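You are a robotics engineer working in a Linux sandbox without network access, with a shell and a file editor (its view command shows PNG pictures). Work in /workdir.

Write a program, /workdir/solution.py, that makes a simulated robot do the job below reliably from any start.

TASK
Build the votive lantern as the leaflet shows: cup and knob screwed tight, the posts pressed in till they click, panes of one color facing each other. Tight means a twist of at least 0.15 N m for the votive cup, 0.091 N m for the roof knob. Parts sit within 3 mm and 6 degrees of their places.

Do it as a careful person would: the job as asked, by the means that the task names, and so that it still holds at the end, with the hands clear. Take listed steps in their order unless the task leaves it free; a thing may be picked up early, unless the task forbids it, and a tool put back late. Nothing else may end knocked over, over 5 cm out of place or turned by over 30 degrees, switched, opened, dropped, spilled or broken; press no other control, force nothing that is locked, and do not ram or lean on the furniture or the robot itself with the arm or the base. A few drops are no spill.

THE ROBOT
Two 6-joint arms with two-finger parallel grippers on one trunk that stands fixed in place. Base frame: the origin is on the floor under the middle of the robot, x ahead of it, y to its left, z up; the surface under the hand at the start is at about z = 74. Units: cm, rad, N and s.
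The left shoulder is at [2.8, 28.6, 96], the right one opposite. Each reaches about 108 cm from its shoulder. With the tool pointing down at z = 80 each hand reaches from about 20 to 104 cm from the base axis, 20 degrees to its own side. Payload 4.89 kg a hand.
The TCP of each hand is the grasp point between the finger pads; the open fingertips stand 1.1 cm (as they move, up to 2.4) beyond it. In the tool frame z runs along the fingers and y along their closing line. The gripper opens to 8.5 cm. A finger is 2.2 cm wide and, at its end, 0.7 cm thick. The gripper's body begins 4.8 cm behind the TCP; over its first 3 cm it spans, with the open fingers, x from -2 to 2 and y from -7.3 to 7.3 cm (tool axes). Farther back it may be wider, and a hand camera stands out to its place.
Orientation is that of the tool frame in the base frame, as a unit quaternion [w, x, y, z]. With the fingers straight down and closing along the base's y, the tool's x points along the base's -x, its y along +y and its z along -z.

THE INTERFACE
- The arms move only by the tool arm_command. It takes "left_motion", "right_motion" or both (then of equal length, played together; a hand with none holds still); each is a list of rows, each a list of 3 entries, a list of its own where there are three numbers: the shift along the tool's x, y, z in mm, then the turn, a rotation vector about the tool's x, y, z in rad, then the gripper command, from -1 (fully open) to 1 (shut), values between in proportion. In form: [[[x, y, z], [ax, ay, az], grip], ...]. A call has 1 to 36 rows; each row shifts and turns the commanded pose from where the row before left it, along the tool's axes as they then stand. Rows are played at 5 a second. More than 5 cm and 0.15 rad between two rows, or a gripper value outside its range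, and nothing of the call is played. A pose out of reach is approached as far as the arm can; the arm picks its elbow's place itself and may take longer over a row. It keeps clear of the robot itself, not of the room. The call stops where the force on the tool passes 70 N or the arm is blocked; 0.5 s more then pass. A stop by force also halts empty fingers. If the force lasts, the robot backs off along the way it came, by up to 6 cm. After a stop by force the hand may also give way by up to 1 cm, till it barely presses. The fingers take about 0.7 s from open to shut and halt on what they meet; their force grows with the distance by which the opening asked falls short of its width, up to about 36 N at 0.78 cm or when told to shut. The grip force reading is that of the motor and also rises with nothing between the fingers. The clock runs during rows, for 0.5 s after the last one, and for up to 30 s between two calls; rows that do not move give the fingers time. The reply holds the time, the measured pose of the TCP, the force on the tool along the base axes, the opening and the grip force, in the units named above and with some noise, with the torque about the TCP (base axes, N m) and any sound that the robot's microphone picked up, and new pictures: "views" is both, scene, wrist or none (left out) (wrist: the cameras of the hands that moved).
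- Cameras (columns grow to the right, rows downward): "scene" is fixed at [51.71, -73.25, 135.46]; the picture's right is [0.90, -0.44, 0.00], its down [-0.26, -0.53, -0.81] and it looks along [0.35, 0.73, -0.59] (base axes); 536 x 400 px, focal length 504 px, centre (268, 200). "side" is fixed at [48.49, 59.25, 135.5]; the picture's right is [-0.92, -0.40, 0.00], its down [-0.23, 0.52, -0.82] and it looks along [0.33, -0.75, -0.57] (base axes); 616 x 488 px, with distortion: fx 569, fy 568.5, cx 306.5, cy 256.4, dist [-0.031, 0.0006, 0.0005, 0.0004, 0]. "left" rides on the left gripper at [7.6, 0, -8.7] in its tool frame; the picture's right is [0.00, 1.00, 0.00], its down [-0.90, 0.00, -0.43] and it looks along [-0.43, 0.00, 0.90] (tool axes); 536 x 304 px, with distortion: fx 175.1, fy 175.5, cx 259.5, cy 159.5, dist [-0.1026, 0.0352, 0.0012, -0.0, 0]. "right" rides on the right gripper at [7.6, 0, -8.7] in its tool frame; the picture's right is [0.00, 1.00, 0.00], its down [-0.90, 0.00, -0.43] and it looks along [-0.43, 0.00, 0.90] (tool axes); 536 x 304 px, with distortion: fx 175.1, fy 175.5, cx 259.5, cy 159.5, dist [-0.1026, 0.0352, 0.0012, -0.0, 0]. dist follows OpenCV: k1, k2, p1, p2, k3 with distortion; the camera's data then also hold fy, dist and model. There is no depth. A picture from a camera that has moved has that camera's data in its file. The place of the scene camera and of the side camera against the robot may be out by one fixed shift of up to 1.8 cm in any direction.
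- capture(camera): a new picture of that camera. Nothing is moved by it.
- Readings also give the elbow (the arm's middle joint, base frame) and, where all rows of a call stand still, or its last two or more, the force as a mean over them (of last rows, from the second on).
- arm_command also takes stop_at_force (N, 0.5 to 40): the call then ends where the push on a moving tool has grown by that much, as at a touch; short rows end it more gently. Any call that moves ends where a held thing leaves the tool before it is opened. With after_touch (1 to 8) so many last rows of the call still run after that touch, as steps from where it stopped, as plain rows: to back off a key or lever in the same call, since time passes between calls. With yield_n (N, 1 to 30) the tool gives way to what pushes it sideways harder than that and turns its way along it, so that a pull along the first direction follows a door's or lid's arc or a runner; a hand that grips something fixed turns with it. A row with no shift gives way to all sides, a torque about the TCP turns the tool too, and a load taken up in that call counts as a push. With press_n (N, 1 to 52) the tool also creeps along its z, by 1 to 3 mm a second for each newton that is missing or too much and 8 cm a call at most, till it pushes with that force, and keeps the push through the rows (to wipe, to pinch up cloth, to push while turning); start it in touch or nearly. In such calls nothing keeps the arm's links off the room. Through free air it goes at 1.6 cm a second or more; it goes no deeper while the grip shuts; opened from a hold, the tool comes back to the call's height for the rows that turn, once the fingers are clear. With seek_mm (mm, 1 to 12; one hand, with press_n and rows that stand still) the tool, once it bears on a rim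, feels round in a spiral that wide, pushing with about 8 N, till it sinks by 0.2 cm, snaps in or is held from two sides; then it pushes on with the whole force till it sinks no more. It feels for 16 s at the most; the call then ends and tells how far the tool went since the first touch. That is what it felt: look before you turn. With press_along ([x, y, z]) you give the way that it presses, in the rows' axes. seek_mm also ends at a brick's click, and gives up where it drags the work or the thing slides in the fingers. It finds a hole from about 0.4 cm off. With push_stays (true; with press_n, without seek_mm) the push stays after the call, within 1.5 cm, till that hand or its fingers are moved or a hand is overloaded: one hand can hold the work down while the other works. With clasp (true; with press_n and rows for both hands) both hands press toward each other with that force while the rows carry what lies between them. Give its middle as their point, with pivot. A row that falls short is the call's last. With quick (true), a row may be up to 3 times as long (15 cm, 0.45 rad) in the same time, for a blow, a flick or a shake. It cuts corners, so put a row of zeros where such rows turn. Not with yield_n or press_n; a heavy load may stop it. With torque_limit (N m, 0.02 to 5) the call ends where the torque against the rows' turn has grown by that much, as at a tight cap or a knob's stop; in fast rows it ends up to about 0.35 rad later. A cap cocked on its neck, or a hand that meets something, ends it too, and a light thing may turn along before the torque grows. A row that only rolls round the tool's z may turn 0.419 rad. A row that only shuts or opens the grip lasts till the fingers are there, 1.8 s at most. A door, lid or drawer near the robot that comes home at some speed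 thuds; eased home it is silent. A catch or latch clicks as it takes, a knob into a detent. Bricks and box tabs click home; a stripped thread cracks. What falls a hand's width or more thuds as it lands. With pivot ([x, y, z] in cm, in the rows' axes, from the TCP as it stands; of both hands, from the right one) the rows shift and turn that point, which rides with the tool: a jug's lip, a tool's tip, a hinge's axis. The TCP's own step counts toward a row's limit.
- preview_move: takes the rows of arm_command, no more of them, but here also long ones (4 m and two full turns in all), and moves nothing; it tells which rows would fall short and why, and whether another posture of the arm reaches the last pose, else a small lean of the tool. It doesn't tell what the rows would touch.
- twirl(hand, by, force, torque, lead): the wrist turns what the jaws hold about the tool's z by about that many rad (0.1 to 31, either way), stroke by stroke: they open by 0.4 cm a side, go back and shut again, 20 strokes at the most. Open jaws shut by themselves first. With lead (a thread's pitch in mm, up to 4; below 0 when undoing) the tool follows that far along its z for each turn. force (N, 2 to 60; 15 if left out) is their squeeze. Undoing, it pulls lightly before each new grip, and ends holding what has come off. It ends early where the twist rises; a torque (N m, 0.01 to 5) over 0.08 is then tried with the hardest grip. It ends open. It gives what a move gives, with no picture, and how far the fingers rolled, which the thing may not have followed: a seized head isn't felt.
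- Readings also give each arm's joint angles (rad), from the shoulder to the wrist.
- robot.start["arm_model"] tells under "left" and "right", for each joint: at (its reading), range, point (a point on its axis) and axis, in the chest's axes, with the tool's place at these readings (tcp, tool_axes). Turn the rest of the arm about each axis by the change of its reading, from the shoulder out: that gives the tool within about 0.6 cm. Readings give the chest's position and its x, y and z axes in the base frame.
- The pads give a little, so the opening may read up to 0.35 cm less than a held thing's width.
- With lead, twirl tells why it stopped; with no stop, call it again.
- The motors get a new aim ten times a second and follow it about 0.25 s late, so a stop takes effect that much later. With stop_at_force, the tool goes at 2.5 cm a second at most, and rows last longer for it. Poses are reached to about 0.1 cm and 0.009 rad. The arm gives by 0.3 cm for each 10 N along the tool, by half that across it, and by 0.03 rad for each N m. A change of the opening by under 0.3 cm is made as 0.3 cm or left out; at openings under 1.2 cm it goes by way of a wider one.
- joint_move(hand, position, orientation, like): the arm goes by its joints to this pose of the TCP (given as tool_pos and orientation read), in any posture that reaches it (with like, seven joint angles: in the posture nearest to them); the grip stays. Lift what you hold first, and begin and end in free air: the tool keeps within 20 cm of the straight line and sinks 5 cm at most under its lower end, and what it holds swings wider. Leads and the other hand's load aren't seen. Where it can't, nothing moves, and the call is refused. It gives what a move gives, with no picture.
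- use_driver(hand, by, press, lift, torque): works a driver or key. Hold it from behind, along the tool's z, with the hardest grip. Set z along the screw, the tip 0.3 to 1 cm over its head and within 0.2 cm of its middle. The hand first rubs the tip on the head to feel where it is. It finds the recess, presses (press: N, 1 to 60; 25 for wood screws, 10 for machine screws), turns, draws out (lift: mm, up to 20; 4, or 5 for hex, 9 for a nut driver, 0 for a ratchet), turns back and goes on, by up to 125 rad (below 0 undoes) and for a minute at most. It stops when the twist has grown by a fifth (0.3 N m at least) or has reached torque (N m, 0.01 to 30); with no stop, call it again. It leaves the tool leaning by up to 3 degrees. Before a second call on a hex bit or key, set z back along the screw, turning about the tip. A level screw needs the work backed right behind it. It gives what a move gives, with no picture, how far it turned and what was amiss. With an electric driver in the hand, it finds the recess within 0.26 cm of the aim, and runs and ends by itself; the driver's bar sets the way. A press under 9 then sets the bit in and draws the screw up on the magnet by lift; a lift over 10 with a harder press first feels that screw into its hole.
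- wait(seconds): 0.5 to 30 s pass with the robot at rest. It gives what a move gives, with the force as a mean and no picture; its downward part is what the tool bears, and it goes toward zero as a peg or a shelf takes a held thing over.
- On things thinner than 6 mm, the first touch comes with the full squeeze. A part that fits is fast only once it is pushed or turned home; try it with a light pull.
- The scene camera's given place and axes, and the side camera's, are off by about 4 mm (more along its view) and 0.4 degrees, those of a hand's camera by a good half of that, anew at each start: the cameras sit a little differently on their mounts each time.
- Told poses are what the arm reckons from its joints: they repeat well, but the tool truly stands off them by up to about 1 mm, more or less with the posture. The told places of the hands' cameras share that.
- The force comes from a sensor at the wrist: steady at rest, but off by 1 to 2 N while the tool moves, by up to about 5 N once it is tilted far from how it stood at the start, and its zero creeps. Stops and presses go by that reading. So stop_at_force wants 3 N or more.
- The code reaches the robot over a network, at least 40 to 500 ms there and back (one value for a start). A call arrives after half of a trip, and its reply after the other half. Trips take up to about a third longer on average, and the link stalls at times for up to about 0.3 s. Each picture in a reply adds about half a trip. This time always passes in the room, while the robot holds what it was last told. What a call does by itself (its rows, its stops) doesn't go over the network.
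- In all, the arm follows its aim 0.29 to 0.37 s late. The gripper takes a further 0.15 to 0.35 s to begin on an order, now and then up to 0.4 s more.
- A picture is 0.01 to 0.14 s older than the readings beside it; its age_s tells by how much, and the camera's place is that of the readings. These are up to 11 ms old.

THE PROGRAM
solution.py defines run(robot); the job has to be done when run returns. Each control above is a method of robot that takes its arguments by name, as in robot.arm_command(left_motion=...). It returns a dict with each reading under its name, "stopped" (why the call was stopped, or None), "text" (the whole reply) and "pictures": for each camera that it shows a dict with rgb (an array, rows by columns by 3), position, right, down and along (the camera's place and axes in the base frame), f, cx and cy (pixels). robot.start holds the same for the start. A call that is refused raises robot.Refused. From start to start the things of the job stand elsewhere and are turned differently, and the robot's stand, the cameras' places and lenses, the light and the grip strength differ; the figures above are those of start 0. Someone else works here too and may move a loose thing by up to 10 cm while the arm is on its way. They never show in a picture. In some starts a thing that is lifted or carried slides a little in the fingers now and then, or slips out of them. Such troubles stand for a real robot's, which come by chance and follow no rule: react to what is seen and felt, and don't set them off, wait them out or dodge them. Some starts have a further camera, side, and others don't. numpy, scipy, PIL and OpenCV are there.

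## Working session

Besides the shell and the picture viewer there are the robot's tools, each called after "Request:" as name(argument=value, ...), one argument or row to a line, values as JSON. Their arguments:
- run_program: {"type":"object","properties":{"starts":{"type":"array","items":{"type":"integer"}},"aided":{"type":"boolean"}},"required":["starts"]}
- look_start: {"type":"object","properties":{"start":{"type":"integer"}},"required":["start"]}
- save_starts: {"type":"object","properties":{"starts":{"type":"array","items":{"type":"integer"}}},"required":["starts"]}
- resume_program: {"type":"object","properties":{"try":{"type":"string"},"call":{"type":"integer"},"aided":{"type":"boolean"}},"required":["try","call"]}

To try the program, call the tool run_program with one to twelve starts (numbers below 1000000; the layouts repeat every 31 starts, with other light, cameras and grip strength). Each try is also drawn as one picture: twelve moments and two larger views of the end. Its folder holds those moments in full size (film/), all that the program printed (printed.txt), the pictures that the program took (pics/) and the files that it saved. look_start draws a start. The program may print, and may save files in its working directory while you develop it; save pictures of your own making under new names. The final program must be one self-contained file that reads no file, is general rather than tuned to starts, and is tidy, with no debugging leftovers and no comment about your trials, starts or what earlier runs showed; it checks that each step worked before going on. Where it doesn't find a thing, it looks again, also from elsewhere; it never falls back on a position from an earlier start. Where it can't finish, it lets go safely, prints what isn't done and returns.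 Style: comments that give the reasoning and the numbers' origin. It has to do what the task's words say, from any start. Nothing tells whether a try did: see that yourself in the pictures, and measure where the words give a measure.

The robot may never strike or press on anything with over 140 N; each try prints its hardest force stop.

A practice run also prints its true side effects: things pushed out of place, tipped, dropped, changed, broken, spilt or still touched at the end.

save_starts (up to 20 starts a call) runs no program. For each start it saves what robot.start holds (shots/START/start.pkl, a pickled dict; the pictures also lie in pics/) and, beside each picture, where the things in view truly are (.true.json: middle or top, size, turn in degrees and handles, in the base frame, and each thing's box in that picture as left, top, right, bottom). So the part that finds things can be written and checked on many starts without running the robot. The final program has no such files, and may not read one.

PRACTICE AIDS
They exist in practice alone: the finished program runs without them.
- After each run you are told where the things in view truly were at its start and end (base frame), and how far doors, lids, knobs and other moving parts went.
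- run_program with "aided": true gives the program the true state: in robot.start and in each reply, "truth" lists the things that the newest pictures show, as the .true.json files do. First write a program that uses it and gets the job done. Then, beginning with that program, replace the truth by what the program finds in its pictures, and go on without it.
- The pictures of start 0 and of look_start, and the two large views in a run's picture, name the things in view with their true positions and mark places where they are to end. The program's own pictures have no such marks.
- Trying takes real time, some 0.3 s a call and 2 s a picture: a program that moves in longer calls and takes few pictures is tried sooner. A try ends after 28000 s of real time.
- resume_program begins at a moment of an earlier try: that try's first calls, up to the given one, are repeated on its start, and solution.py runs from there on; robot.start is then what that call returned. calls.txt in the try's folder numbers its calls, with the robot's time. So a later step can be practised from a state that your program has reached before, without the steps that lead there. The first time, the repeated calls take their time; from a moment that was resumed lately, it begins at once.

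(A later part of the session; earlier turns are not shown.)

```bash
        """Brings the held part over its seat by sight; gives the tool's pose at the seat."""
        arm, part, seat = grasp.arm, grasp.arm.held, grasp.seat
        stand = self.base if seat.carrier is self.roof else seat.carrier
        wide = part.shape in WIDE_PARTS
        for attempt in range(6):
            _, home = self.choose_home(self.space(arm), grasp, arm.in_hand, arm.aim)
            if home is None:
                raise Trouble(f"the {part.name} can't be brought to its place as it is held")
            hover = shifted(home @ inverse(arm.in_hand), UP * seat.over)
            if stand and wide and attempt == 0:
                self.sight_past(arm, hover)
                continue
            view = self.view_from(arm, hover)
            self.measure_held(arm, view, loose or wide)
            if stand and not wide and not self.refit(stand, view):
                self.find_again(stand)
                continue
            if seat.carrier is self.roof:
                self.refit(self.roof, view, play=0.15)
            goal = seat.nearest(part) @ inverse(arm.in_hand)
            error = inverse(arm.tool) @ shifted(goal, UP * seat.over)
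            if np.linalg.norm(error[:3, 3]) < 0.3 and np.linalg.norm(rotvec(error)) < 0.025:
                return goal
        raise Trouble(f"the {part.name} could not be lined up with its place")

    def sight_past(self, arm, hover):
        """A wide part hides the lantern under it, so that is looked at from beside."""
        for aside in ([-9, 0, 0], [0, 13, 0], [0, -13, 0]):
            at = shifted(hover, (hover[:3, :3] @ aside) * [1, 1, 0] + UP * 2)
            if (strain(arm.side, [at]) < math.inf
                    and self.space(arm).clearance(at, arm.opening, self.loads(arm)) > 1):
                view = self.view_from(arm, at)
                self.measure_held(arm, view, True)
                if self.refit(self.base, view) > 40:
                    return
        self.find_again(self.base)

    def lower(self, grasp, goal):
        """Lowers the held part by touch; gives how high over its seat it came to rest.

        Where it catches, it gives way to the push from the side, and moves off
        the rim that it bears on, which the torque at the wrist locates.
        """
        arm, part, seat, short = grasp.arm, grasp.arm.held, grasp.seat, grasp.hold.short
        arm.go(shifted(goal, UP * seat.over))
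        zero = arm.wrench()
        for _ in range(7):
            arm.feel(shifted(goal, UP * (short or -0.8)), force=7)
            height = arm.tool[2, 3] - goal[2, 3] - (short or seat.rest)
            if height < seat.tolerance:
                break
            arm.play([shifted(arm.aim, -UP * 0.3)])
            force, torque = arm.wrench() - zero
            torque = 100 * torque - np.cross((part.at - arm.tool)[:3, 3], force)
            contact = np.cross(UP, torque) / max(force[2], 4)
            aside = np.clip(0.03 * force, -0.12, 0.12) * [1, 1, 0]
            if seat.rim and np.linalg.norm(contact) > 0.8:
                aside -= 0.06 * unit(contact)
            goal = shifted(goal, aside)
            arm.go(shifted(goal, UP * (arm.tool[2, 3] - goal[2, 3] + 0.3)))
            if np.linalg.norm(aside) < 0.03 and force[2] > 3:
                break
        return height

    def gauge(self, grasp, height):
        """A long part stopped high: tells whether it has merely slid, and is in its seat.

        Else it stands on the face round the seat. That gives its length under the
        fingers, and a picture then gives the place of its foot.
        """
        arm, part, seat = grasp.arm, grasp.arm.held, grasp.seat
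        slide = height + (grasp.hold.short or seat.rest) - seat.entry
        if slide < -0.5:
            return height < SLACK[part.shape] or seat.entry < 2
        arm.in_hand = inverse(arm.tool) @ shifted(part.at, -UP * slide)
        self.measure_held(arm, arm.look(self.known), True)
        return seat.entry < 2 and np.linalg.norm((part.at - seat.at)[:2, 3]) < 0.15

    def push(self, arm, force):
        """Presses down in small steps till a click or a force, then eases off."""
        clicks, start = arm.clicks, arm.aim
        for _ in range(12):
            # The arm gives about 5 mm for 10 N, so a step adds some 6 N.
            arm.play([shifted(arm.aim, -UP * 0.3)] * 2)
            if arm.clicks > clicks or arm.read("contact_force")[2] > force:
                break
        arm.play(line(arm.aim, shifted(start, UP * (arm.tool[2, 3] - start[2, 3] + 0.1)), 0.5))

    def place(self, grasp):
        """Brings the held part into the grasp's seat and lets go."""
        arm, part, seat = grasp.arm, grasp.arm.held, grasp.seat
        asides = ((0, 0), (0, 0), (0.15, 0), (-0.15, 0), (0, 0.12), (0, -0.12))
        for attempt, aside in enumerate(asides):
            goal = self.line_up(grasp, loose=attempt > 0)
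            goal = shifted(goal, (goal[:3, :3] @ [*aside, 0]) * [1, 1, 0])
            clicks = arm.clicks
            height = self.lower(grasp, goal)
            if part.shape is POST and seat.carrier is self.base:
                self.push(arm, 20)
            if (height < seat.tolerance or arm.clicks > clicks
                    or part.shape in SLACK and self.gauge(grasp, height)):
                break
            print(f"The {part.name} stopped {height:.1f} cm over its seat; trying again.")
            arm.rise(goal[2, 3] + seat.over - arm.aim[2, 3])
        else:
            raise Trouble(f"the {part.name} does not go into its place")
        arm.held = None
        arm.fingers(min(grasp.hold.width + 1.2, WIDE_OPEN))
        seat.take(part)
        arm.rise(grasp.hover + 1)

    # ---- the whole move

    def install(self, part, seat):
        """Moves a part to its seat and sees that it is there; after a mishap, takes it anew."""
        for _ in range(8):
            grasp = self.approach(part, seat)
            arm = grasp.arm
            origin = Seat(part.shape, part.carrier, entry=1.7 if part.carrier else 1.0,
                          local=inverse(part.carrier.at) @ part.at if part.carrier else part.at)
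            try:
                self.pick(part, grasp)
                self.place(grasp)
                arm.fingers(WIDE_OPEN)
                if self.seen(part, arm.look(self.known)) is False:
                    self.find_again(part)
            except Trouble as trouble:
                print(f"Trouble: {trouble}.")
                self.let_go(grasp._replace(seat=origin), part)
                self.find_again(part)
            if seat.holds(part):
                seat.take(part)
                return
        raise Trouble(f"the {part.name} could not be put in its place")

    def let_go(self, grasp, part):
        """Frees the hand after a mishap; a part that it still holds goes to the grasp's seat."""
        arm = grasp.arm
        try:
            if arm.held:
                arm.rise(2)
                self.place(grasp)
                return
        except Trouble:
            if arm.held:
                arm.held = None
                arm.feel(shifted(arm.aim, -UP * 25))
        arm.fingers(min(grasp.hold.width + 1.2, WIDE_OPEN))
        arm.rise(grasp.hover + 1)
        if not part.carrier:
            # Till it is seen, it is taken to have come straight down.
            part.at = shifted(part.at, UP * (TABLE - carry(part.at, part.shape.corners)[:, 2].min()))


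EOF
cat > dev/src/80_job.py <<'EOF'
# ----------------------------------------------------------------- the job

class Job(Handler):
    """The leaflet's steps. Heights of seats are over the foot of what carries them."""

    def reach_lantern(self, point, width, closings, leans):
        """The arm and pose that pinch a point on the lantern most easily."""
        options = []
        for arm, closing, lean in itertools.product(self.arms, closings, leans):
            tool = pinch(point, closing, lean, width)
            cost = strain(arm.side, [tool, shifted(tool, UP * 5)]) + 0.3 * (arm is not self.busy)
            options.append((cost, arm, tool))
        spaces = {arm: self.space(arm) for arm in self.arms}
        for cost, arm, tool in sorted(options, key=lambda option: option[0]):
            if cost < math.inf and spaces[arm].clearance(shifted(tool, UP * 3), round(width + 1.2, 1)) > 0.2:
                return arm, tool
        raise Trouble("no hand reaches the lantern from above")

    def over_lantern(self, part, point, width, closings, leans):
        """Brings a hand over a point of a seated part by sight; gives it and the pose there."""
        for _ in range(4):
            arm, tool = self.reach_lantern(carry(part.at, point), width,
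                                           closings @ part.at[:3, :3].T, leans)
            before = part.at
            arm.fingers(WIDE_OPEN)
            view = self.view_from(arm, shifted(tool, UP * 5))
            if not self.refit(self.base, view):
                self.find_again(self.base)
            elif apart(before, part.at) < 1:
                if part.carrier is self.roof:
                    self.refit(self.roof, view, play=0.15)
                return arm, shifted(tool, carry(part.at, point) - carry(before, point))
        raise Trouble("the lantern could not be made out from close by")

    def press_post(self, post):
        """The grip slips at about 24 N, so a stiffer post is pressed on its shoulders."""
        for _ in range(3):
            arm, tool = self.over_lantern(post, UP * SHOULDER, 0.9, SQUARELY, LEANS)
            clicks = arm.clicks
            arm.fingers(0.9)   # either side of the pin
            arm.go(shifted(tool, UP * 3))
            if arm.feel(shifted(tool, -UP * 0.6)):
                self.push(arm, 52)
            arm.rise(4)
            if arm.clicks > clicks:
                return
        raise Trouble("a post did not click")

    def screw(self, part, seat, turns, torque):
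        """Turns a part that lies on its thread; tells whether it came tight after about its turns."""
        hold = HOLDS[part.shape][0]
        arm, tool = self.over_lantern(part, hold.centre - UP * hold.sink, hold.width, ANY_WAY, [0])
        arm.fingers(hold.width + 1.6)
        arm.go(shifted(tool, UP * 3))
        arm.feel(tool)
        start, turned, tight = arm.aim, 0, False
        for _ in range(8):
            turned += arm.twirl(15)
            arm.follow(self.space(arm).join([arm.aim, shifted(start, -UP * min(0.1 * turned, seat.rest))]))
            if arm.met_twist and turned < turns / 2:
                print(f"The {part.name} binds after {turned:.1f} turns; undoing it.")
                arm.twirl(-2 * math.pi * (turned + 0.5))
                break
            tight = arm.met_twist and self.tighten(arm, part, torque)
            if tight or turned > turns + 3:
                break
        if tight:
            part.at = seat.nearest(part)
        arm.fingers(WIDE_OPEN)
        arm.rise(5)
        return tight

    @staticmethod
    def tighten(arm, part, torque):
        """Turns on in small steps; tells whether the wrist read a third more than the torque."""
        zero, opening = arm.wrench(), arm.opening
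        arm.fingers(0)
        # A push of some 8 N keeps the loose base from turning along.
        arm.play([shifted(arm.aim, -UP * 0.4)])
        for _ in range(30):
            twist = (arm.wrench() - zero)[1, 2]
            if twist > 1.33 * torque:
                print(f"The {part.name} is tight: {twist:.2f} N m.")
                break
            arm.play([arm.aim @ pose(yaw=0.05)])
        arm.play([shifted(arm.aim, UP * 0.4)])
        arm.fingers(opening)
        return twist > 1.33 * torque

    def fasten(self, part, seat, turns, torque):
        """Sets a part on its thread and screws it tight; if the thread does not take, anew."""
        for _ in range(3):
            self.install(part, seat)
            if self.screw(part, seat, turns, torque):
                return
        raise Trouble(f"the {part.name} did not come tight")

    # ---- the steps

    def fit_cup(self):
        self.fasten(self.cup, Seat(CUP, self.base, pose(UP * 3.0), rest=0.3), turns=2.8, torque=0.15)

    def fit_candle(self):
        self.install(self.candle, Seat(CANDLE, self.base, pose(UP * 4.6), entry=1.8, rim=True))

    def fit_posts(self):
        """The far sockets come first, so that no post stands in the way of the next."""
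        seats = [Seat(POST, self.base, pose([x, y, 1.8]), entry=1.2, rest=0.13) for x, y in CORNERS]
        for post, seat in zip(sorted(self.posts, key=lambda post: post.at[0, 3]),
                              sorted(seats, key=lambda seat: -seat.at[0, 3])):
            clicks = sum(arm.clicks for arm in self.arms)
            self.install(post, seat)
            if sum(arm.clicks for arm in self.arms) == clicks:
                self.press_post(post)
            post.at = seat.nearest(post)

    def fit_panes(self, shape, sides):
        panes = [pane for pane in self.panes if pane.shape is shape]
        for pane, side in zip(sorted(panes, key=lambda pane: pane.at[0, 3]), sides):
            place = pose(yaw=side * QUARTER) @ pose([0, PITCH, 3.0])
            self.install(pane, Seat(shape, self.base, place, entry=9.7, rim=True))

    def fit_frame(self):
        self.install(self.frame, Seat(FRAME, self.base, pose(UP * 12.7)))

    def fit_roof(self):
        self.install(self.roof, Seat(ROOF, self.base, pose(UP * 13.2), entry=0.7, rim=True))

    def fit_knob(self):
        self.fasten(self.knob, Seat(KNOB, self.roof, pose(UP * 4.8), rest=0.5), turns=5.8, torque=0.091)

    def steps(self):
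        return [("finding the parts", self.survey),
                ("the cup", self.fit_cup),
                ("the candle", self.fit_candle),
                ("the posts", self.fit_posts),
                ("the orange panes", lambda: self.fit_panes(ORANGE_PANE, (0, 2))),
                ("the green panes", lambda: self.fit_panes(GREEN_PANE, (1, 3))),
                ("the frame", self.fit_frame),
                ("the roof", self.fit_roof),
                ("the knob", self.fit_knob)]


def run(robot):
    job = Job(robot)
    left = job.steps()
    try:
        while left:
            left[0][1]()
            left.pop(0)
        print("The lantern is built.")
    except (Trouble, robot.Refused) as trouble:
        print(f"Stopped: {trouble}. Not done: {', '.join(name for name, _ in left)}.")
    try:
        if job.busy:
            job.park(job.busy)
    except (Trouble, robot.Refused) as trouble:
        print(f"A hand is not parked: {trouble}.")
EOF
python3 - <<'EOF'
import sys; sys.path.insert(0,'dev'); from ed import *
sub('40_arm.py','''    def wrench(self)''','''    def twirl(self, angle):
        """Screws by up to an angle, or undoes; gives the turns. Both threads have a 1 mm pitch."""
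        # The threads run freely under 0.04 N m.
        limit = {"torque": 0.07} if angle > 0 else {}
        self.take_in(self.robot.twirl(hand=self.name, by=max(angle, -31), force=20,
                                      lead=math.copysign(1.0, angle), **limit))
        self.aim, self.asked = self.tool, self.opening
        self.met_twist = "twist" in (self.reply["stopped"] or "")
        return self.reply["fingers rolled"] / (2 * math.pi)

    def wrench(self)''')
sub('40_arm.py','''        self.clicks = 0
''','''        self.clicks = 0
        self.met_twist = False           # whether the last twirl ended at a rising twist
''')
s=open('dev/rec.py').read()
s=s.replace("_wrap(Job,'refit'","_wrap(Workplace,'refit'").replace("_wrap(Job,'find',","_wrap(Workplace,'find',").replace("_wrap(Job,'measure_held'","_wrap(Handler,'measure_held'").replace("_wrap(Job,'calibrate'","_wrap(Workplace,'calibrate'").replace("_wrap(Job,'choose_grasp'","_wrap(Handler,'choose_grasp'")
s=s.replace("def _cg(s,g,b,part,*a,**k):\n","def _cg(s,g,b,part,*a,**k):\n    if g is None: return _log('GRASP none',part.name,f'cpu {_tm.process_time()-b:.1f}')\n")
s=s.replace("def _mh(s,r,b,arm,*a,**k):\n","def _mh(s,r,b,arm,*a,**k):\n    if not arm.held: return\n")
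s=s.replace("_run=run\n",'''_wrap(Workplace,'find_fallen',lambda s,r,b,t,*a,**k:_log('  fallen',t.name,r,t.middle(),'axis',t.at[:3,2],_err(t),f'cpu {_tm.process_time()-b:.1f}'),lambda *a,**k:_tm.process_time())
_wrap(Sweep,'tumbled',lambda s,r,b,sh,*a,**k:_log('  tumbled',[(round(float(q),2),carry(at,sh.middle),at[:3,2]) for q,at in r]))
def _sn(s,r,b,t,v):
    o=np.concatenate([outline(p,v,s.known,0.3)[2] for p in t.group()])
    if t is not s.base: _log('  seen',t.name,r,f'{np.mean(~np.isnan(o)) if len(o) else 0:.2f}/{len(o)}',_err(t))
_wrap(Workplace,'seen',_sn)
_DROPS=dict(DROPS) if 'DROPS' in globals() else {}
_follow=Arm.follow
def _fl(s,poses):
    if s.held and s.held.name in _DROPS and apart(poses[-1],s.aim)>8:
        f=_DROPS.pop(s.held.name); part=s.held; k=max(1,int(len(poses)*f)); _follow(s,poses[:k]) if k>1 else None
        s.held=None; a=s.asked; s.asked=min(s.opening+0.9,8.5); s.play(poses[k:k+2] or [s.aim]); s.play([s.aim]*2); s.fingers(a)
        _log('INJECTED DROP',part.name,part.middle()); s.held=part; s.play([s.aim])
    _follow(s,poses)
Arm.follow=_fl
_run=run
''')
open('dev/rec.py','w').write(s)
s=open('tmp/plan1.py').read()
s=s.replace("g=J.choose_grasp(part,seat); t=","g=J.choose_grasp(part,seat)\n            if g is None: raise S.Trouble('no grasp')\n            t=").replace("J.choose_home(sp,g.hold,g.in_hand,seat,seat.poses(part.shape),t)","J.choose_home(sp,g,g.in_hand,t)")
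s=s.replace("S.UP*3.5)),","S.UP*(3.5+S.SLACK.get(part.shape,0)))),").replace("S.UP*(seat.entry+2)),g.hold.width,(part.shape,g.in_hand))","S.UP*seat.over),g.hold.width,[(part.shape,g.in_hand@S.pose(-S.UP*k)) for k in {0,S.SLACK.get(part.shape,0)}])")
s=s.replace("J.screw=J.press_post=lambda *a:None","J.screw=J.press_post=lambda *a:True").replace("J.build(); print","[f() for _,f in J.steps()[1:]]; print")
open('tmp/plan1.py','w').write(s)
EOF
cat > dev/build.sh <<'EOF'
#!/bin/sh
# build.sh [final | "dict(cup=0.5)"]
cd /workdir; cat dev/src/*.py > solution.py
if [ "$1" != final ]; then [ -n "$1" ] && echo "DROPS=$1" >> solution.py; cat dev/rec.py >> solution.py; fi
python3 -m py_compile solution.py && wc -l solution.py
EOF
sh dev/build.sh; export OMP_NUM_THREADS=1; (python3 tmp/plan1.py $(seq 0 15) > tmp/o1.txt 2>&1 &  python3 tmp/plan1.py $(seq 16 30) > tmp/o2.txt 2>&1; wait); cat tmp/o1.txt tmp/o2.txt | grep -E "FAIL|E |Error|line|0\.[6-9]" | cut -c1-230; cat tmp/o1.txt tmp/o2.txt | awk '{print $NF}' | tr '\n' ' '
```

```text
1732 solution.py
1  cup:l0.00 can:l0.00 pos:l0.15 pos:l0.00 pos:l0.00 pos:l0.15 ora:r0.00 ora:r0.00 gre:r0.00 gre:r0.15E fra:l0.15 roo:r0.15 kno:r0.00 ['leaflet'] 7
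2  cup:l0.00 can:r0.00 ora:r0.00 ora:r0.15 gre:r0.00 gre:r0.60 fra:r0.00 roo:r0.30 kno:r0.00 ['post holder', 'leaflet'] 11
8  cup:l0.00 can:l0.00 pos:l0.00 pos:l0.00 pos:l0.00 pos:l0.15 ora:r0.00 ora:r0.00 gre:r0.00 gre:r0.60 fra:l0.00 roo:r0.45 kno:l0.30 ['leaflet'] 7
12  cup:l0.15 can:l0.00 pos:l0.00 pos:l0.00 pos:l0.00 pos:l0.00 ora:r0.00 ora:r0.00 gre:r0.00 gre:r0.15E fra:r0.15 roo:r0.15 kno:l0.00 ['leaflet'] 15
23  cup:r0.00 can:r0.00 pos:r0.30 pos:r0.30 pos:l0.00 pos:l0.00 ora:r0.45 ora:r0.30E gre:r0.15 gre:r0.45E fra:l0.00 roo:l0.60 kno:l0.15 ['leaflet'] 9
10 7 11 9 7 14 8 11 7 8 13 9 15 9 14 18 11 8 16 12 18 8 5 9 11 12 18 14 14 16 12 
```

Request:
run_program(
  starts=[1,2,8,10],
  aided=true,
)

```text
start 1: the program ran to its end; ended at 1084 s after 394 calls; force stops 0; side effects: none; picture: runs/017_start1/film.png
truly, at the start (base frame, cm): lantern base middle [78.2, -3.6, 76.0], turned -86.0 degrees; votive candle middle [57.8, -3.2, 76.1], turned 42.0 degrees; orange glass pane middle [83.4, -26.3, 79.3], turned -88.0 degrees; green glass pane middle [87.8, -26.2, 79.3], turned -88.0 degrees; orange glass pane middle [92.2, -26.0, 79.3], turned -88.0 degrees; green glass pane middle [96.6, -25.8, 79.3], turned -88.0 degrees; lantern top frame middle [94.2, 4.0, 74.6], turned -177.0 degrees; lantern roof middle [94.6, -10.9, 76.8], turned -100.0 degrees; votive cup middle [67.4, 28.2, 75.7], turned -28.0 degrees; lantern post middle [79.1, 25.2, 80.5], turned -27.0 degrees; lantern post middle [83.5, 22.9, 80.5], turned -27.0 degrees; lantern post middle [88.0, 20.6, 80.5], turned -27.0 degrees; lantern post middle [92.4, 18.3, 80.5], turned -27.0 degrees; roof knob middle [71.5, -15.9, 75.0], turned -114.0 degrees; glass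 pane holder middle [90.0, -26.1, 75.1], turned -88.0 degrees; lantern post holder middle [85.8, 21.7, 75.2], turned -27.0 degrees
truly, at the end (base frame, cm): lantern base middle [78.2, -3.6, 76.0], turned -86.0 degrees; votive candle middle [78.2, -3.6, 80.8], turned 45.0 degrees; orange glass pane middle [77.9, 0.7, 81.7], turned 4.0 degrees; green glass pane middle [73.9, -3.9, 81.7], turned -86.0 degrees; orange glass pane middle [78.5, -7.8, 81.7], turned 4.0 degrees; green glass pane middle [82.5, -3.3, 81.7], turned -86.0 degrees; lantern top frame middle [78.2, -3.5, 87.3], turned -176.0 degrees; lantern roof middle [78.1, -3.4, 90.1], turned -86.0 degrees; votive cup middle [78.2, -3.6, 78.7], turned -13.0 degrees; lantern post middle [82.8, -7.6, 81.8], turned 4.0 degrees; lantern post middle [82.2, 1.0, 81.8], turned 4.0 degrees; lantern post middle [74.2, -8.1, 81.8], turned 4.0 degrees; lantern post middle [73.6, 0.4, 81.8], turned 4.0 degrees; roof knob middle [78.1, -3.4, 93.0], turned -94.0 degrees
[50] The cup stopped 0.8 cm over its seat; trying again.
[83] The cup is tight: 0.22 N m.
[326] Trouble: the knob slipped out of the right hand.
[328] Looking for the knob.
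[356] The knob stopped 0.3 cm over its seat; trying again.
[389] The knob is tight: 0.15 N m.
[393] The lantern is built.

start 2: the program ran to its end; ended at 456 s after 178 calls; force stops 0; side effects: none; picture: runs/017_start2/film.png
truly, at the start (base frame, cm): lantern base middle [64.3, 13.2, 76.0], turned 88.0 degrees; votive candle middle [69.0, -16.3, 76.1], turned 16.0 degrees; orange glass pane middle [84.1, -23.7, 79.3], turned -94.0 degrees; green glass pane middle [88.5, -24.1, 79.3], turned -94.0 degrees; orange glass pane middle [92.9, -24.4, 79.3], turned -94.0 degrees; green glass pane middle [97.3, -24.7, 79.3], turned -94.0 degrees; lantern top frame middle [80.6, 2.8, 74.6], turned -116.0 degrees; lantern roof middle [96.1, -7.7, 76.8], turned -90.0 degrees; votive cup middle [91.1, 26.6, 75.7], turned -35.0 degrees; lantern post middle [75.7, 16.3, 80.5], turned -4.0 degrees; lantern post middle [80.6, 16.0, 80.5], turned -4.0 degrees; lantern post middle [85.6, 15.7, 80.5], turned -4.0 degrees; lantern post middle [90.6, 15.3, 80.5], turned -4.0 degrees; roof knob middle [81.0, -13.8, 75.0], turned -60.0 degrees
truly, at the end (base frame, cm): lantern base middle [64.3, 13.2, 76.0], turned 88.0 degrees; votive candle middle [64.3, 13.1, 80.8], turned 14.0 degrees; orange glass pane middle [84.1, -23.7, 79.3], turned -94.0 degrees; green glass pane middle [88.5, -24.1, 79.3], turned -94.0 degrees; orange glass pane middle [92.9, -24.4, 79.3], turned -94.0 degrees; green glass pane middle [97.3, -24.7, 79.3], turned -94.0 degrees; lantern top frame middle [80.6, 2.8, 74.6], turned -116.0 degrees; lantern roof middle [96.1, -7.7, 76.8], turned -90.0 degrees; votive cup middle [64.3, 13.2, 78.7], turned -24.0 degrees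; lantern post middle [68.7, 17.3, 81.8], turned -2.0 degrees; lantern post middle [68.5, 8.7, 81.8], turned -3.0 degrees; lantern post middle [85.6, 15.7, 80.5], turned -4.0 degrees; lantern post middle [90.6, 15.3, 80.5], turned -4.0 degrees; roof knob middle [81.0, -13.8, 75.0], turned -60.0 degrees
[72] The cup stopped 0.7 cm over its seat; trying again.
[101] The cup is tight: 0.20 N m.
[177] Stopped: the left hand was stopped: stopped in row 3 (left hand): the held thing left the tool; the commanded pose is now the measured one. Not done: the posts, the orange panes, the green panes, the frame, the roof, the knob.

start 8: the program ran to its end; ended at 1120 s after 374 calls; force stops 0; side effects: none; picture: runs/017_start8/film.png
truly, at the start (base frame, cm): lantern base middle [66.7, 10.6, 76.0], turned -112.0 degrees; votive candle middle [83.0, -4.2, 76.1], turned 2.0 degrees; orange glass pane middle [81.0, -19.5, 79.3], turned -82.0 degrees; green glass pane middle [85.3, -18.9, 79.3], turned -82.0 degrees; orange glass pane middle [89.7, -18.2, 79.3], turned -82.0 degrees; green glass pane middle [94.0, -17.6, 79.3], turned -82.0 degrees; lantern top frame middle [91.9, 15.3, 74.6], turned -110.0 degrees; lantern roof middle [97.9, -1.5, 76.8], turned -83.0 degrees; votive cup middle [87.5, 37.9, 75.7], turned -97.0 degrees; lantern post middle [79.4, 27.8, 80.5], turned 3.0 degrees; lantern post middle [84.4, 28.1, 80.5], turned 3.0 degrees; lantern post middle [89.4, 28.3, 80.5], turned 3.0 degrees; lantern post middle [94.4, 28.6, 80.5], turned 3.0 degrees; roof knob middle [102.4, 32.5, 75.0], turned 95.0 degrees; lantern post holder middle [86.9, 28.2, 75.2], turned 3.0 degrees
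truly, at the end (base frame, cm): lantern base middle [66.7, 10.6, 76.0], turned -112.0 degrees; votive candle middle [66.7, 10.6, 80.8], turned -5.0 degrees; orange glass pane middle [62.7, 12.2, 81.7], turned -112.0 degrees; green glass pane middle [65.0, 6.6, 81.7], turned -22.0 degrees; orange glass pane middle [70.6, 9.0, 81.7], turned -112.0 degrees; green glass pane middle [68.3, 14.6, 81.7], turned -22.0 degrees; lantern top frame middle [66.7, 10.7, 87.3], turned -112.0 degrees; lantern roof middle [66.7, 10.8, 90.1], turned -113.0 degrees; votive cup middle [66.7, 10.6, 78.7], turned -78.0 degrees; lantern post middle [72.3, 13.0, 81.8], turned -22.0 degrees; lantern post middle [69.0, 5.0, 81.8], turned -22.0 degrees; lantern post middle [64.4, 16.2, 81.8], turned -22.0 degrees; lantern post middle [61.1, 8.3, 81.8], turned -22.0 degrees; roof knob middle [66.7, 10.8, 93.0], turned 97.0 degrees
[66] The cup is tight: 0.22 N m.
[309] The roof stopped 0.5 cm over its seat; trying again.
[369] The knob is tight: 0.15 N m.
[373] The lantern is built.

start 10: the program ran to its end; ended at 2147 s after 1200 calls; force stops 0; side effects: none; picture: runs/017_start10/film.png
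truly, at the start (base frame, cm): lantern base middle [81.6, -3.4, 76.0], turned -91.0 degrees; votive candle middle [80.0, 12.2, 76.1], turned 145.0 degrees; orange glass pane middle [69.7, -22.6, 79.3], turned -89.0 degrees; green glass pane middle [74.1, -22.5, 79.3], turned -89.0 degrees; orange glass pane middle [78.5, -22.4, 79.3], turned -89.0 degrees; green glass pane middle [82.9, -22.3, 79.3], turned -89.0 degrees; lantern top frame middle [97.4, 5.3, 74.6], turned -95.0 degrees; lantern roof middle [96.2, -9.5, 76.8], turned -100.0 degrees; votive cup middle [69.1, -10.5, 75.7], turned 169.0 degrees; lantern post middle [79.7, 19.9, 80.5], turned 2.0 degrees; lantern post middle [84.7, 20.1, 80.5], turned 2.0 degrees; lantern post middle [89.7, 20.3, 80.5], turned 2.0 degrees; lantern post middle [94.7, 20.5, 80.5], turned 2.0 degrees; roof knob middle [69.8, 10.0, 75.0], turned 105.0 degrees; glass pane holder middle [76.3, -22.5, 75.1], turned -89.0 degrees; lantern post holder middle [87.2, 20.2, 75.2], turned 2.0 degrees
truly, at the end (base frame, cm): lantern base middle [81.7, -3.4, 76.0], turned -92.0 degrees; votive candle middle [81.6, -3.4, 80.8], turned 143.0 degrees; orange glass pane middle [81.8, 0.9, 81.7], turned 179.0 degrees; green glass pane middle [77.4, -3.2, 81.7], turned -92.0 degrees; orange glass pane middle [81.5, -7.7, 81.7], turned 178.0 degrees; green glass pane middle [86.0, -3.5, 81.7], turned -92.0 degrees; lantern top frame middle [96.9, 5.5, 74.6], turned -97.0 degrees; lantern roof middle [96.2, -9.5, 76.8], turned -100.0 degrees; votive cup middle [81.7, -3.4, 78.7], turned 179.0 degrees; lantern post middle [86.1, 0.8, 81.8], turned -2.0 degrees; lantern post middle [85.8, -7.8, 81.8], turned -2.0 degrees; lantern post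 middle [77.5, 1.0, 81.8], turned -2.0 degrees; lantern post middle [77.2, -7.5, 81.8], turned -2.0 degrees; roof knob middle [69.8, 10.0, 75.0], turned 105.0 degrees
.0 cm over its seat; trying again.
[615] The frame stopped 1.0 cm over its seat; trying again.
[616] Trouble: the frame does not go into its place.
[628] Looking for the frame.
[660] The frame stopped 1.0 cm over its seat; trying again.
[673] The frame stopped 1.0 cm over its seat; trying again.
[686] The frame stopped 1.0 cm over its seat; trying again.
[699] The frame stopped 1.0 cm over its seat; trying again.
[712] The frame stopped 1.0 cm over its seat; trying again.
[725] The frame stopped 1.0 cm over its seat; trying again.
[726] Trouble: the frame does not go into its place.
[736] Looking for the frame.
[770] The frame stopped 1.0 cm over its seat; trying again.
[783] The frame stopped 1.0 cm over its seat; trying again.
[796] The frame stopped 0.9 cm over its seat; trying again.
[809] The frame stopped 1.0 cm over its seat; trying again.
[822] The frame stopped 1.0 cm over its seat; trying again.
[835] The frame stopped 1.0 cm over its seat; trying again.
[836] Trouble: the frame does not go into its place.
[846] Looking for the frame.
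[878] The frame stopped 0.8 cm over its seat; trying again.
[891] The frame stopped 0.9 cm over its seat; trying again.
[904] The frame stopped 0.9 cm over its seat; trying again.
[917] The frame stopped 0.9 cm over its seat; trying again.
[930] The frame stopped 0.9 cm over its seat; trying again.
[947] The frame stopped 1.0 cm over its seat; trying again.
[948] Trouble: the frame does not go into its place.
[958] Looking for the frame.
[990] The frame stopped 1.0 cm over its seat; trying again.
[1003] The frame stopped 1.0 cm over its seat; trying again.
[1016] The frame stopped 1.0 cm over its seat; trying again.
[1029] The frame stopped 1.0 cm over its seat; trying again.
[1042] The frame stopped 1.0 cm over its seat; trying again.
[1055] The frame stopped 1.0 cm over its seat; trying again.
[1056] Trouble: the frame does not go into its place.
[1068] Looking for the frame.
[1100] The frame stopped 0.8 cm over its seat; trying again.
[1117] The frame stopped 0.9 cm over its seat; trying again.
[1130] The frame stopped 1.0 cm over its seat; trying again.
[1143] The frame stopped 1.0 cm over its seat; trying again.
[1156] The frame stopped 1.0 cm over its seat; trying again.
[1169] The frame stopped 1.0 cm over its seat; trying again.
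[1170] Trouble: the frame does not go into its place.
[1186] Looking for the frame.
[1199] Stopped: the frame could not be put in its place. Not done: the frame, the roof, the knob.
```

```bash
cd /workdir; ls; ls runs | tail -20; wc -l dev/src/*.py dev/rec.py; cat dev/build.sh
```

```text
__pycache__
dev
pics
runs
shots
solution.py
start0
tmp
010_start6
010_start8
010_start9
011_start1
011_start3
012_start3
012_start4
013_start3
014_start3
015_start0
015_start12
015_start23
015_start4
015_start5
015_start7
016_start4
017_start1
017_start10
017_start2
017_start8
   32 dev/src/00_head.py
   57 dev/src/10_geom.py
  195 dev/src/20_shapes.py
  315 dev/src/30_vision.py
  169 dev/src/40_arm.py
   94 dev/src/50_plan.py
  271 dev/src/60_scene.py
  359 dev/src/70_handle.py
  158 dev/src/80_job.py
   82 dev/rec.py
 1732 total
#!/bin/sh
# build.sh [final | "dict(cup=0.5)"]
cd /workdir; cat dev/src/*.py > solution.py
if [ "$1" != final ]; then [ -n "$1" ] && echo "DROPS=$1" >> solution.py; cat dev/rec.py >> solution.py; fi
python3 -m py_compile solution.py && wc -l solution.py
```

```bash
cd /workdir; cat dev/src/00_head.py dev/src/10_geom.py dev/src/20_shapes.py
```

```text
"""Builds the votive lantern of the leaflet with a two-armed robot.

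The parts are found in the hand cameras' pictures by their colour and placed
exactly by fitting their outlines. Each is picked with whichever hand and lean
reaches both it and its seat, measured again in the fingers over the seat, and
lowered by touch. Every step is checked before the next one begins.

Units are cm, rad and N. A pose is a 4 x 4 matrix in the robot's base frame.
"""
import collections
import functools
import itertools
import math

import cv2
import numpy as np
from numpy.linalg import inv as inverse
from scipy.ndimage import map_coordinates
from scipy.spatial import ConvexHull
from scipy.spatial.distance import cdist
from scipy.spatial.transform import Rotation

TABLE = 74.0                      # height of the work top, as the task gives it
SIDE = {"left": 1, "right": -1}   # sign of y on each hand's own side
UP = np.array([0.0, 0.0, 1.0])
QUARTER = math.pi / 2


class Trouble(Exception):
    """A step did not go as it should; the text says what was seen or felt."""


# ---------------------------------------------------------------- geometry

def turn(vector):
    """The matrix of a rotation vector."""
    return Rotation.from_rotvec(vector).as_matrix()


def rotvec(matrix):
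    """The rotation vector of a matrix, or of a pose's rotation."""
    return Rotation.from_matrix(matrix[:3, :3]).as_rotvec()


def pose(place=(0, 0, 0), axes=None, yaw=0.0):
    """A pose at a place, with the given axes or else turned about z by yaw."""
    out = np.eye(4)
    out[:3, :3] = turn(UP * yaw) if axes is None else axes
    out[:3, 3] = place
    return out


def shifted(at, by):
    """A pose shifted along the base axes."""
    return pose(at[:3, 3] + by, at[:3, :3])


def carry(at, points):
    """Points given in a pose's own frame, in the frame outside it."""
    return np.asarray(points, float) @ at[:3, :3].T + at[:3, 3]


def unit(vectors):
    return vectors / (np.linalg.norm(vectors, axis=-1, keepdims=True) + 1e-12)


def wrap(angle, period=2 * math.pi):
    return (angle + period / 2) % period - period / 2


def yaw_of(at):
    return math.atan2(at[1, 0] - at[0, 1], at[0, 0] + at[1, 1])


def lean_of(at):
    """The angle between a pose's z and the vertical."""
    return math.acos(np.clip(at[2, 2], -1, 1))


def apart(one, other):
    """The distance between the places of two poses."""
    return float(np.linalg.norm(one[:3, 3] - other[:3, 3]))


def tool_axes(yaw, lean=0.0):
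    """Fingers down, the camera toward -x at yaw 0; a lean tips them toward +x."""
    return turn(UP * yaw) @ turn([0, math.pi - lean, 0])


# ------------------------------------------------------------------ shapes

class Solid:
    """A convex body of one colour: its planes, and points along its edges."""

    def __init__(self, colour, corners):
        self.colour = colour
        self.corners = np.asarray(corners, float)
        hull = ConvexHull(self.corners)
        self.planes = np.unique(hull.equations.round(5), axis=0)
        self.hull = hull

    def edges(self):
        """Rows of point, direction and the two faces' normals, 3 mm apart."""
        hull = self.hull
        for one, neighbours in enumerate(hull.neighbors):
            for corner, other in enumerate(neighbours):
                first, second = hull.equations[[one, other], :3]
                if other > one and first @ second < 0.9999:
                    a, b = self.corners[np.delete(hull.simplices[one], corner)]
                    count = max(1, round(np.linalg.norm(b - a) / 0.3))
                    for share in (np.arange(count) + 0.5) / count:
                        yield a + share * (b - a), unit(b - a), first, second


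class Shape:
    """A body made of convex solids, with its origin in the middle of its foot."""

    def __init__(self, *solids):
        self.solids = solids
        self.colour = solids[0].colour
        self.corners = np.vstack([solid.corners for solid in solids])
        self.low, self.high = self.corners.min(0), self.corners.max(0)
        self.middle = (self.low + self.high) / 2
        self.radius = np.linalg.norm(self.corners - self.middle, axis=1).max()
        self.planes = np.vstack([solid.planes for solid in solids])
        self.firsts = np.cumsum([0] + [len(solid.planes) for solid in solids[:-1]])

    def distance(self, points):
        """How far points are outside (below 0: inside); never overestimated."""
        over = points @ self.planes[:, :3].T + self.planes[:, 3]
        return np.maximum.reduceat(over, self.firsts, axis=1).min(axis=1)

    def cast(self, origin, rays):
        """For each ray, how far it goes to the body, and which solid it meets."""
        room = -(self.planes[:, :3] @ origin + self.planes[:, 3])
        slope = rays @ self.planes[:, :3].T
        along = room / np.where(np.abs(slope) < 1e-9, 1e-9, slope)
        enter = np.maximum.reduceat(np.where(slope < 0, along, 0), self.firsts, axis=1)
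        leave = np.minimum.reduceat(np.where(slope < 0, np.inf, along), self.firsts, axis=1)
        enter[(enter >= leave) | (enter <= 0)] = np.inf   # a camera sees out of its own case
        return enter.min(axis=1), enter.argmin(axis=1)

    def edges(self):
        """Edge points as Solid.edges gives them, and the solid that owns each."""
        rows = [list(solid.edges()) for solid in self.solids]
        owner = np.repeat(np.arange(len(rows)), [len(part) for part in rows])
        return np.array(sum(rows, [])), owner

    def skin(self):
        """Points at most about 6 mm apart all over the surface."""
        step = max(0.6, self.radius / 25)
        axes = [np.linspace(a, b, math.ceil((b - a) / step) + 1)
                for a, b in zip(self.low, self.high)]
        grid = np.stack(np.meshgrid(*axes), -1).reshape(-1, 3)
        depth = self.distance(grid)
        return np.vstack([grid[(depth < 0.01) & (depth > -step)], self.corners])


def block(colour, *rings, at=(0, 0)):
    """A solid through rectangles, each (z, half width) or (z, half x, half y)."""
    return Solid(colour, [(at[0] + i * ring[1], at[1] + j * ring[-1], ring[0])
                          for ring in rings for i in (-1, 1) for j in (-1, 1)])


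def lathed(colour, *rings, sides=24):
    """A round solid through circles, each (z, radius)."""
    angles = np.arange(sides) * 2 * math.pi / sides
    return Solid(colour, [(radius * math.cos(a), radius * math.sin(a), z)
                          for z, radius in rings for a in angles])


def cuboid(colour, xs, ys, zs):
    return Solid(colour, list(itertools.product(xs, ys, zs)))


# The sizes below were measured on the parts, in close pictures and by touch.
PITCH = 4.3   # posts, sockets and panes stand this far from the lantern's axis
CORNERS = [(PITCH, PITCH), (-PITCH, PITCH), (-PITCH, -PITCH), (PITCH, -PITCH)]
POST_ROW = (-7.5, -2.5, 2.5, 7.5)   # places along the post holder
PANE_ROW = (-6.6, -2.2, 2.2, 6.6)   # places along the pane rack
SLOT_FLOOR = 0.6                    # height at which both hold their parts
SHOULDER = 10.9                     # a post's length without its pin

BASE = Shape(block("stone", (0, 5.9), (3.0, 5.9)),
             lathed("brass", (3.0, 0.3), (4.0, 0.3), sides=8),
             *[block("hole", (3.0, 0.82), (3.01, 0.82), at=at) for at in CORNERS])
CUP = Shape(lathed("brass", (1.45, 2.26), (3.4, 2.26)), lathed("brass", (0, 1.0), (1.45, 1.0)))
CANDLE = Shape(lathed("wax", (0, 1.8), (4.05, 1.9)))
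POST = Shape(block("black", (0, 0.6), (0.3, 0.77), (10.6, 0.77), (SHOULDER, 0.6)),
             lathed("black", (SHOULDER, 0.3), (11.4, 0.3), (11.9, 0.08), sides=8))
ORANGE_PANE = Shape(block("orange", (0, 3.85, 0.15), (9.5, 3.85, 0.15)))
GREEN_PANE = Shape(block("green", (0, 3.85, 0.15), (9.5, 3.85, 0.15)))
FRAME = Shape(*[cuboid("walnut", (-5.6, 5.6), (3.5 * s, 5.6 * s), (0, 1.2)) for s in (-1, 1)],
              *[cuboid("walnut", (3.5 * s, 5.6 * s), (-5.6, 5.6), (0, 1.2)) for s in (-1, 1)],
              *[block("hole", (1.2, 0.35), (1.21, 0.35), at=at) for at in CORNERS])
ROOF = Shape(block("slate", (0.65, 5.4), (0.95, 5.4), (3.3, 2.0)),
             block("slate", (0, 3.4), (0.65, 3.4)),
             lathed("slate", (3.3, 1.7), (4.7, 1.7)),
             lathed("brass", (4.7, 0.3), (5.7, 0.3), sides=8))
KNOB = Shape(lathed("brass", (0, 1.28), (1.35, 1.28), (1.7, 1.0), (1.95, 0.6), (2.05, 0.2), sides=16))
POST_HOLDER = Shape(block("beech", (0, 10.0, 2.8), (2.4, 10.0, 2.8)))
PANE_RACK = Shape(block("beech", (0, 5.0, 8.5), (2.2, 5.0, 8.5)))
# The leaflet leans back from its origin; from above, its foot shows as a pale strip.
LEAFLET = Shape(Solid("paper", [(x, y + back, z) for x in (-21, 21) for back in (0, 0.4)
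                                for y, z in ((0, 0), (11.7, 26.5))]))
LEAFLET_FOOT = Shape(cuboid("paper", (-21, 21), (0.2, 1.2), (0, 0.4)))


def fingertip(opening):
    """How far the fingertips stand beyond the TCP: the links swing on an arc."""
    return 2.4 - 1.3 * (min(opening, 8.5) / 8.5) ** 2.6


@functools.lru_cache(maxsize=None)
def hand_shape(opening):
    """The gripper in its tool frame, from the task's figures and from pictures."""
    half, tip = opening / 2, fingertip(opening)
    elbow = 6.4 + 0.9 * opening / 8.5

    def link(side, width, *outline):
        return Solid("hand", [(x, side * y, z) for x in (-width, width) for y, z in outline])

    solids = [cuboid("hand", (-2, 2), (-3.8, 3.8), (-9, -5.4)),
              lathed("hand", (-15, 4.0), (-8, 4.0), sides=8),
              cuboid("hand", (3, 10), (-2.2, 2.2), (-12.5, -7.0)),     # camera
              cuboid("hand", (-5.5, -3), (-1.5, 1.5), (-12.5, -7.5))]  # plug
    for side in (-1, 1):
        solids += [
            link(side, 1.1, (half, tip), (half + 0.7, tip), (half + 1.4, tip - 0.7),
                 (half + 1.4, tip - 5.5), (half, tip - 5.5)),
            link(side, 1.5, (half + 0.6, tip - 3.8), (half + 2.9, tip - 3.8),
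                 (elbow, -7.0), (elbow, -9.3), (half + 0.6, tip - 6.0)),
            link(side, 2.0, (half, tip - 4.0), (half + 1.4, tip - 4.0), (2.4, -8), (0.4, -8))]
    return Shape(*solids)


class Thing:
    """A shape, where it is believed to be, and the things that it carries."""

    def __init__(self, name, shape, at=None):
        self.name, self.shape = name, shape
        self.at = pose() if at is None else at
        self.carrier, self.riders = None, []

    def middle(self):
        return carry(self.at, self.shape.middle)

    def group(self):
        """The thing and all that rides on it."""
        return [self] + [thing for rider in self.riders for thing in rider.group()]

    def move(self, at):
        """Believe the thing to be at this pose, with its riders as they rode."""
        change = at @ inverse(self.at)
        for thing in self.group():
            thing.at = change @ thing.at

    def ride_on(self, carrier):
        if self.carrier:
            self.carrier.riders.remove(self)
        self.carrier = carrier
        if carrier:
            carrier.riders.append(self)


def cast(things, origin, rays):
    """For each ray, how far it goes to the first of the things, and the colour there."""
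    reach = np.full(len(rays), np.inf)
    colour = np.full(len(rays), "table", dtype="U8")
    for thing in things:
        toward = thing.middle() - origin
        near = np.flatnonzero(
            toward @ toward - np.maximum(rays @ toward, 0) ** 2 < thing.shape.radius ** 2)
        if len(near):
            far, solid = thing.shape.cast(carry(inverse(thing.at), origin),
                                          rays[near] @ thing.at[:3, :3])
            first = far < reach[near]
            reach[near[first]] = far[first]
            colour[near[first]] = np.array([s.colour for s in thing.shape.solids])[solid[first]]
    return reach, colour
```

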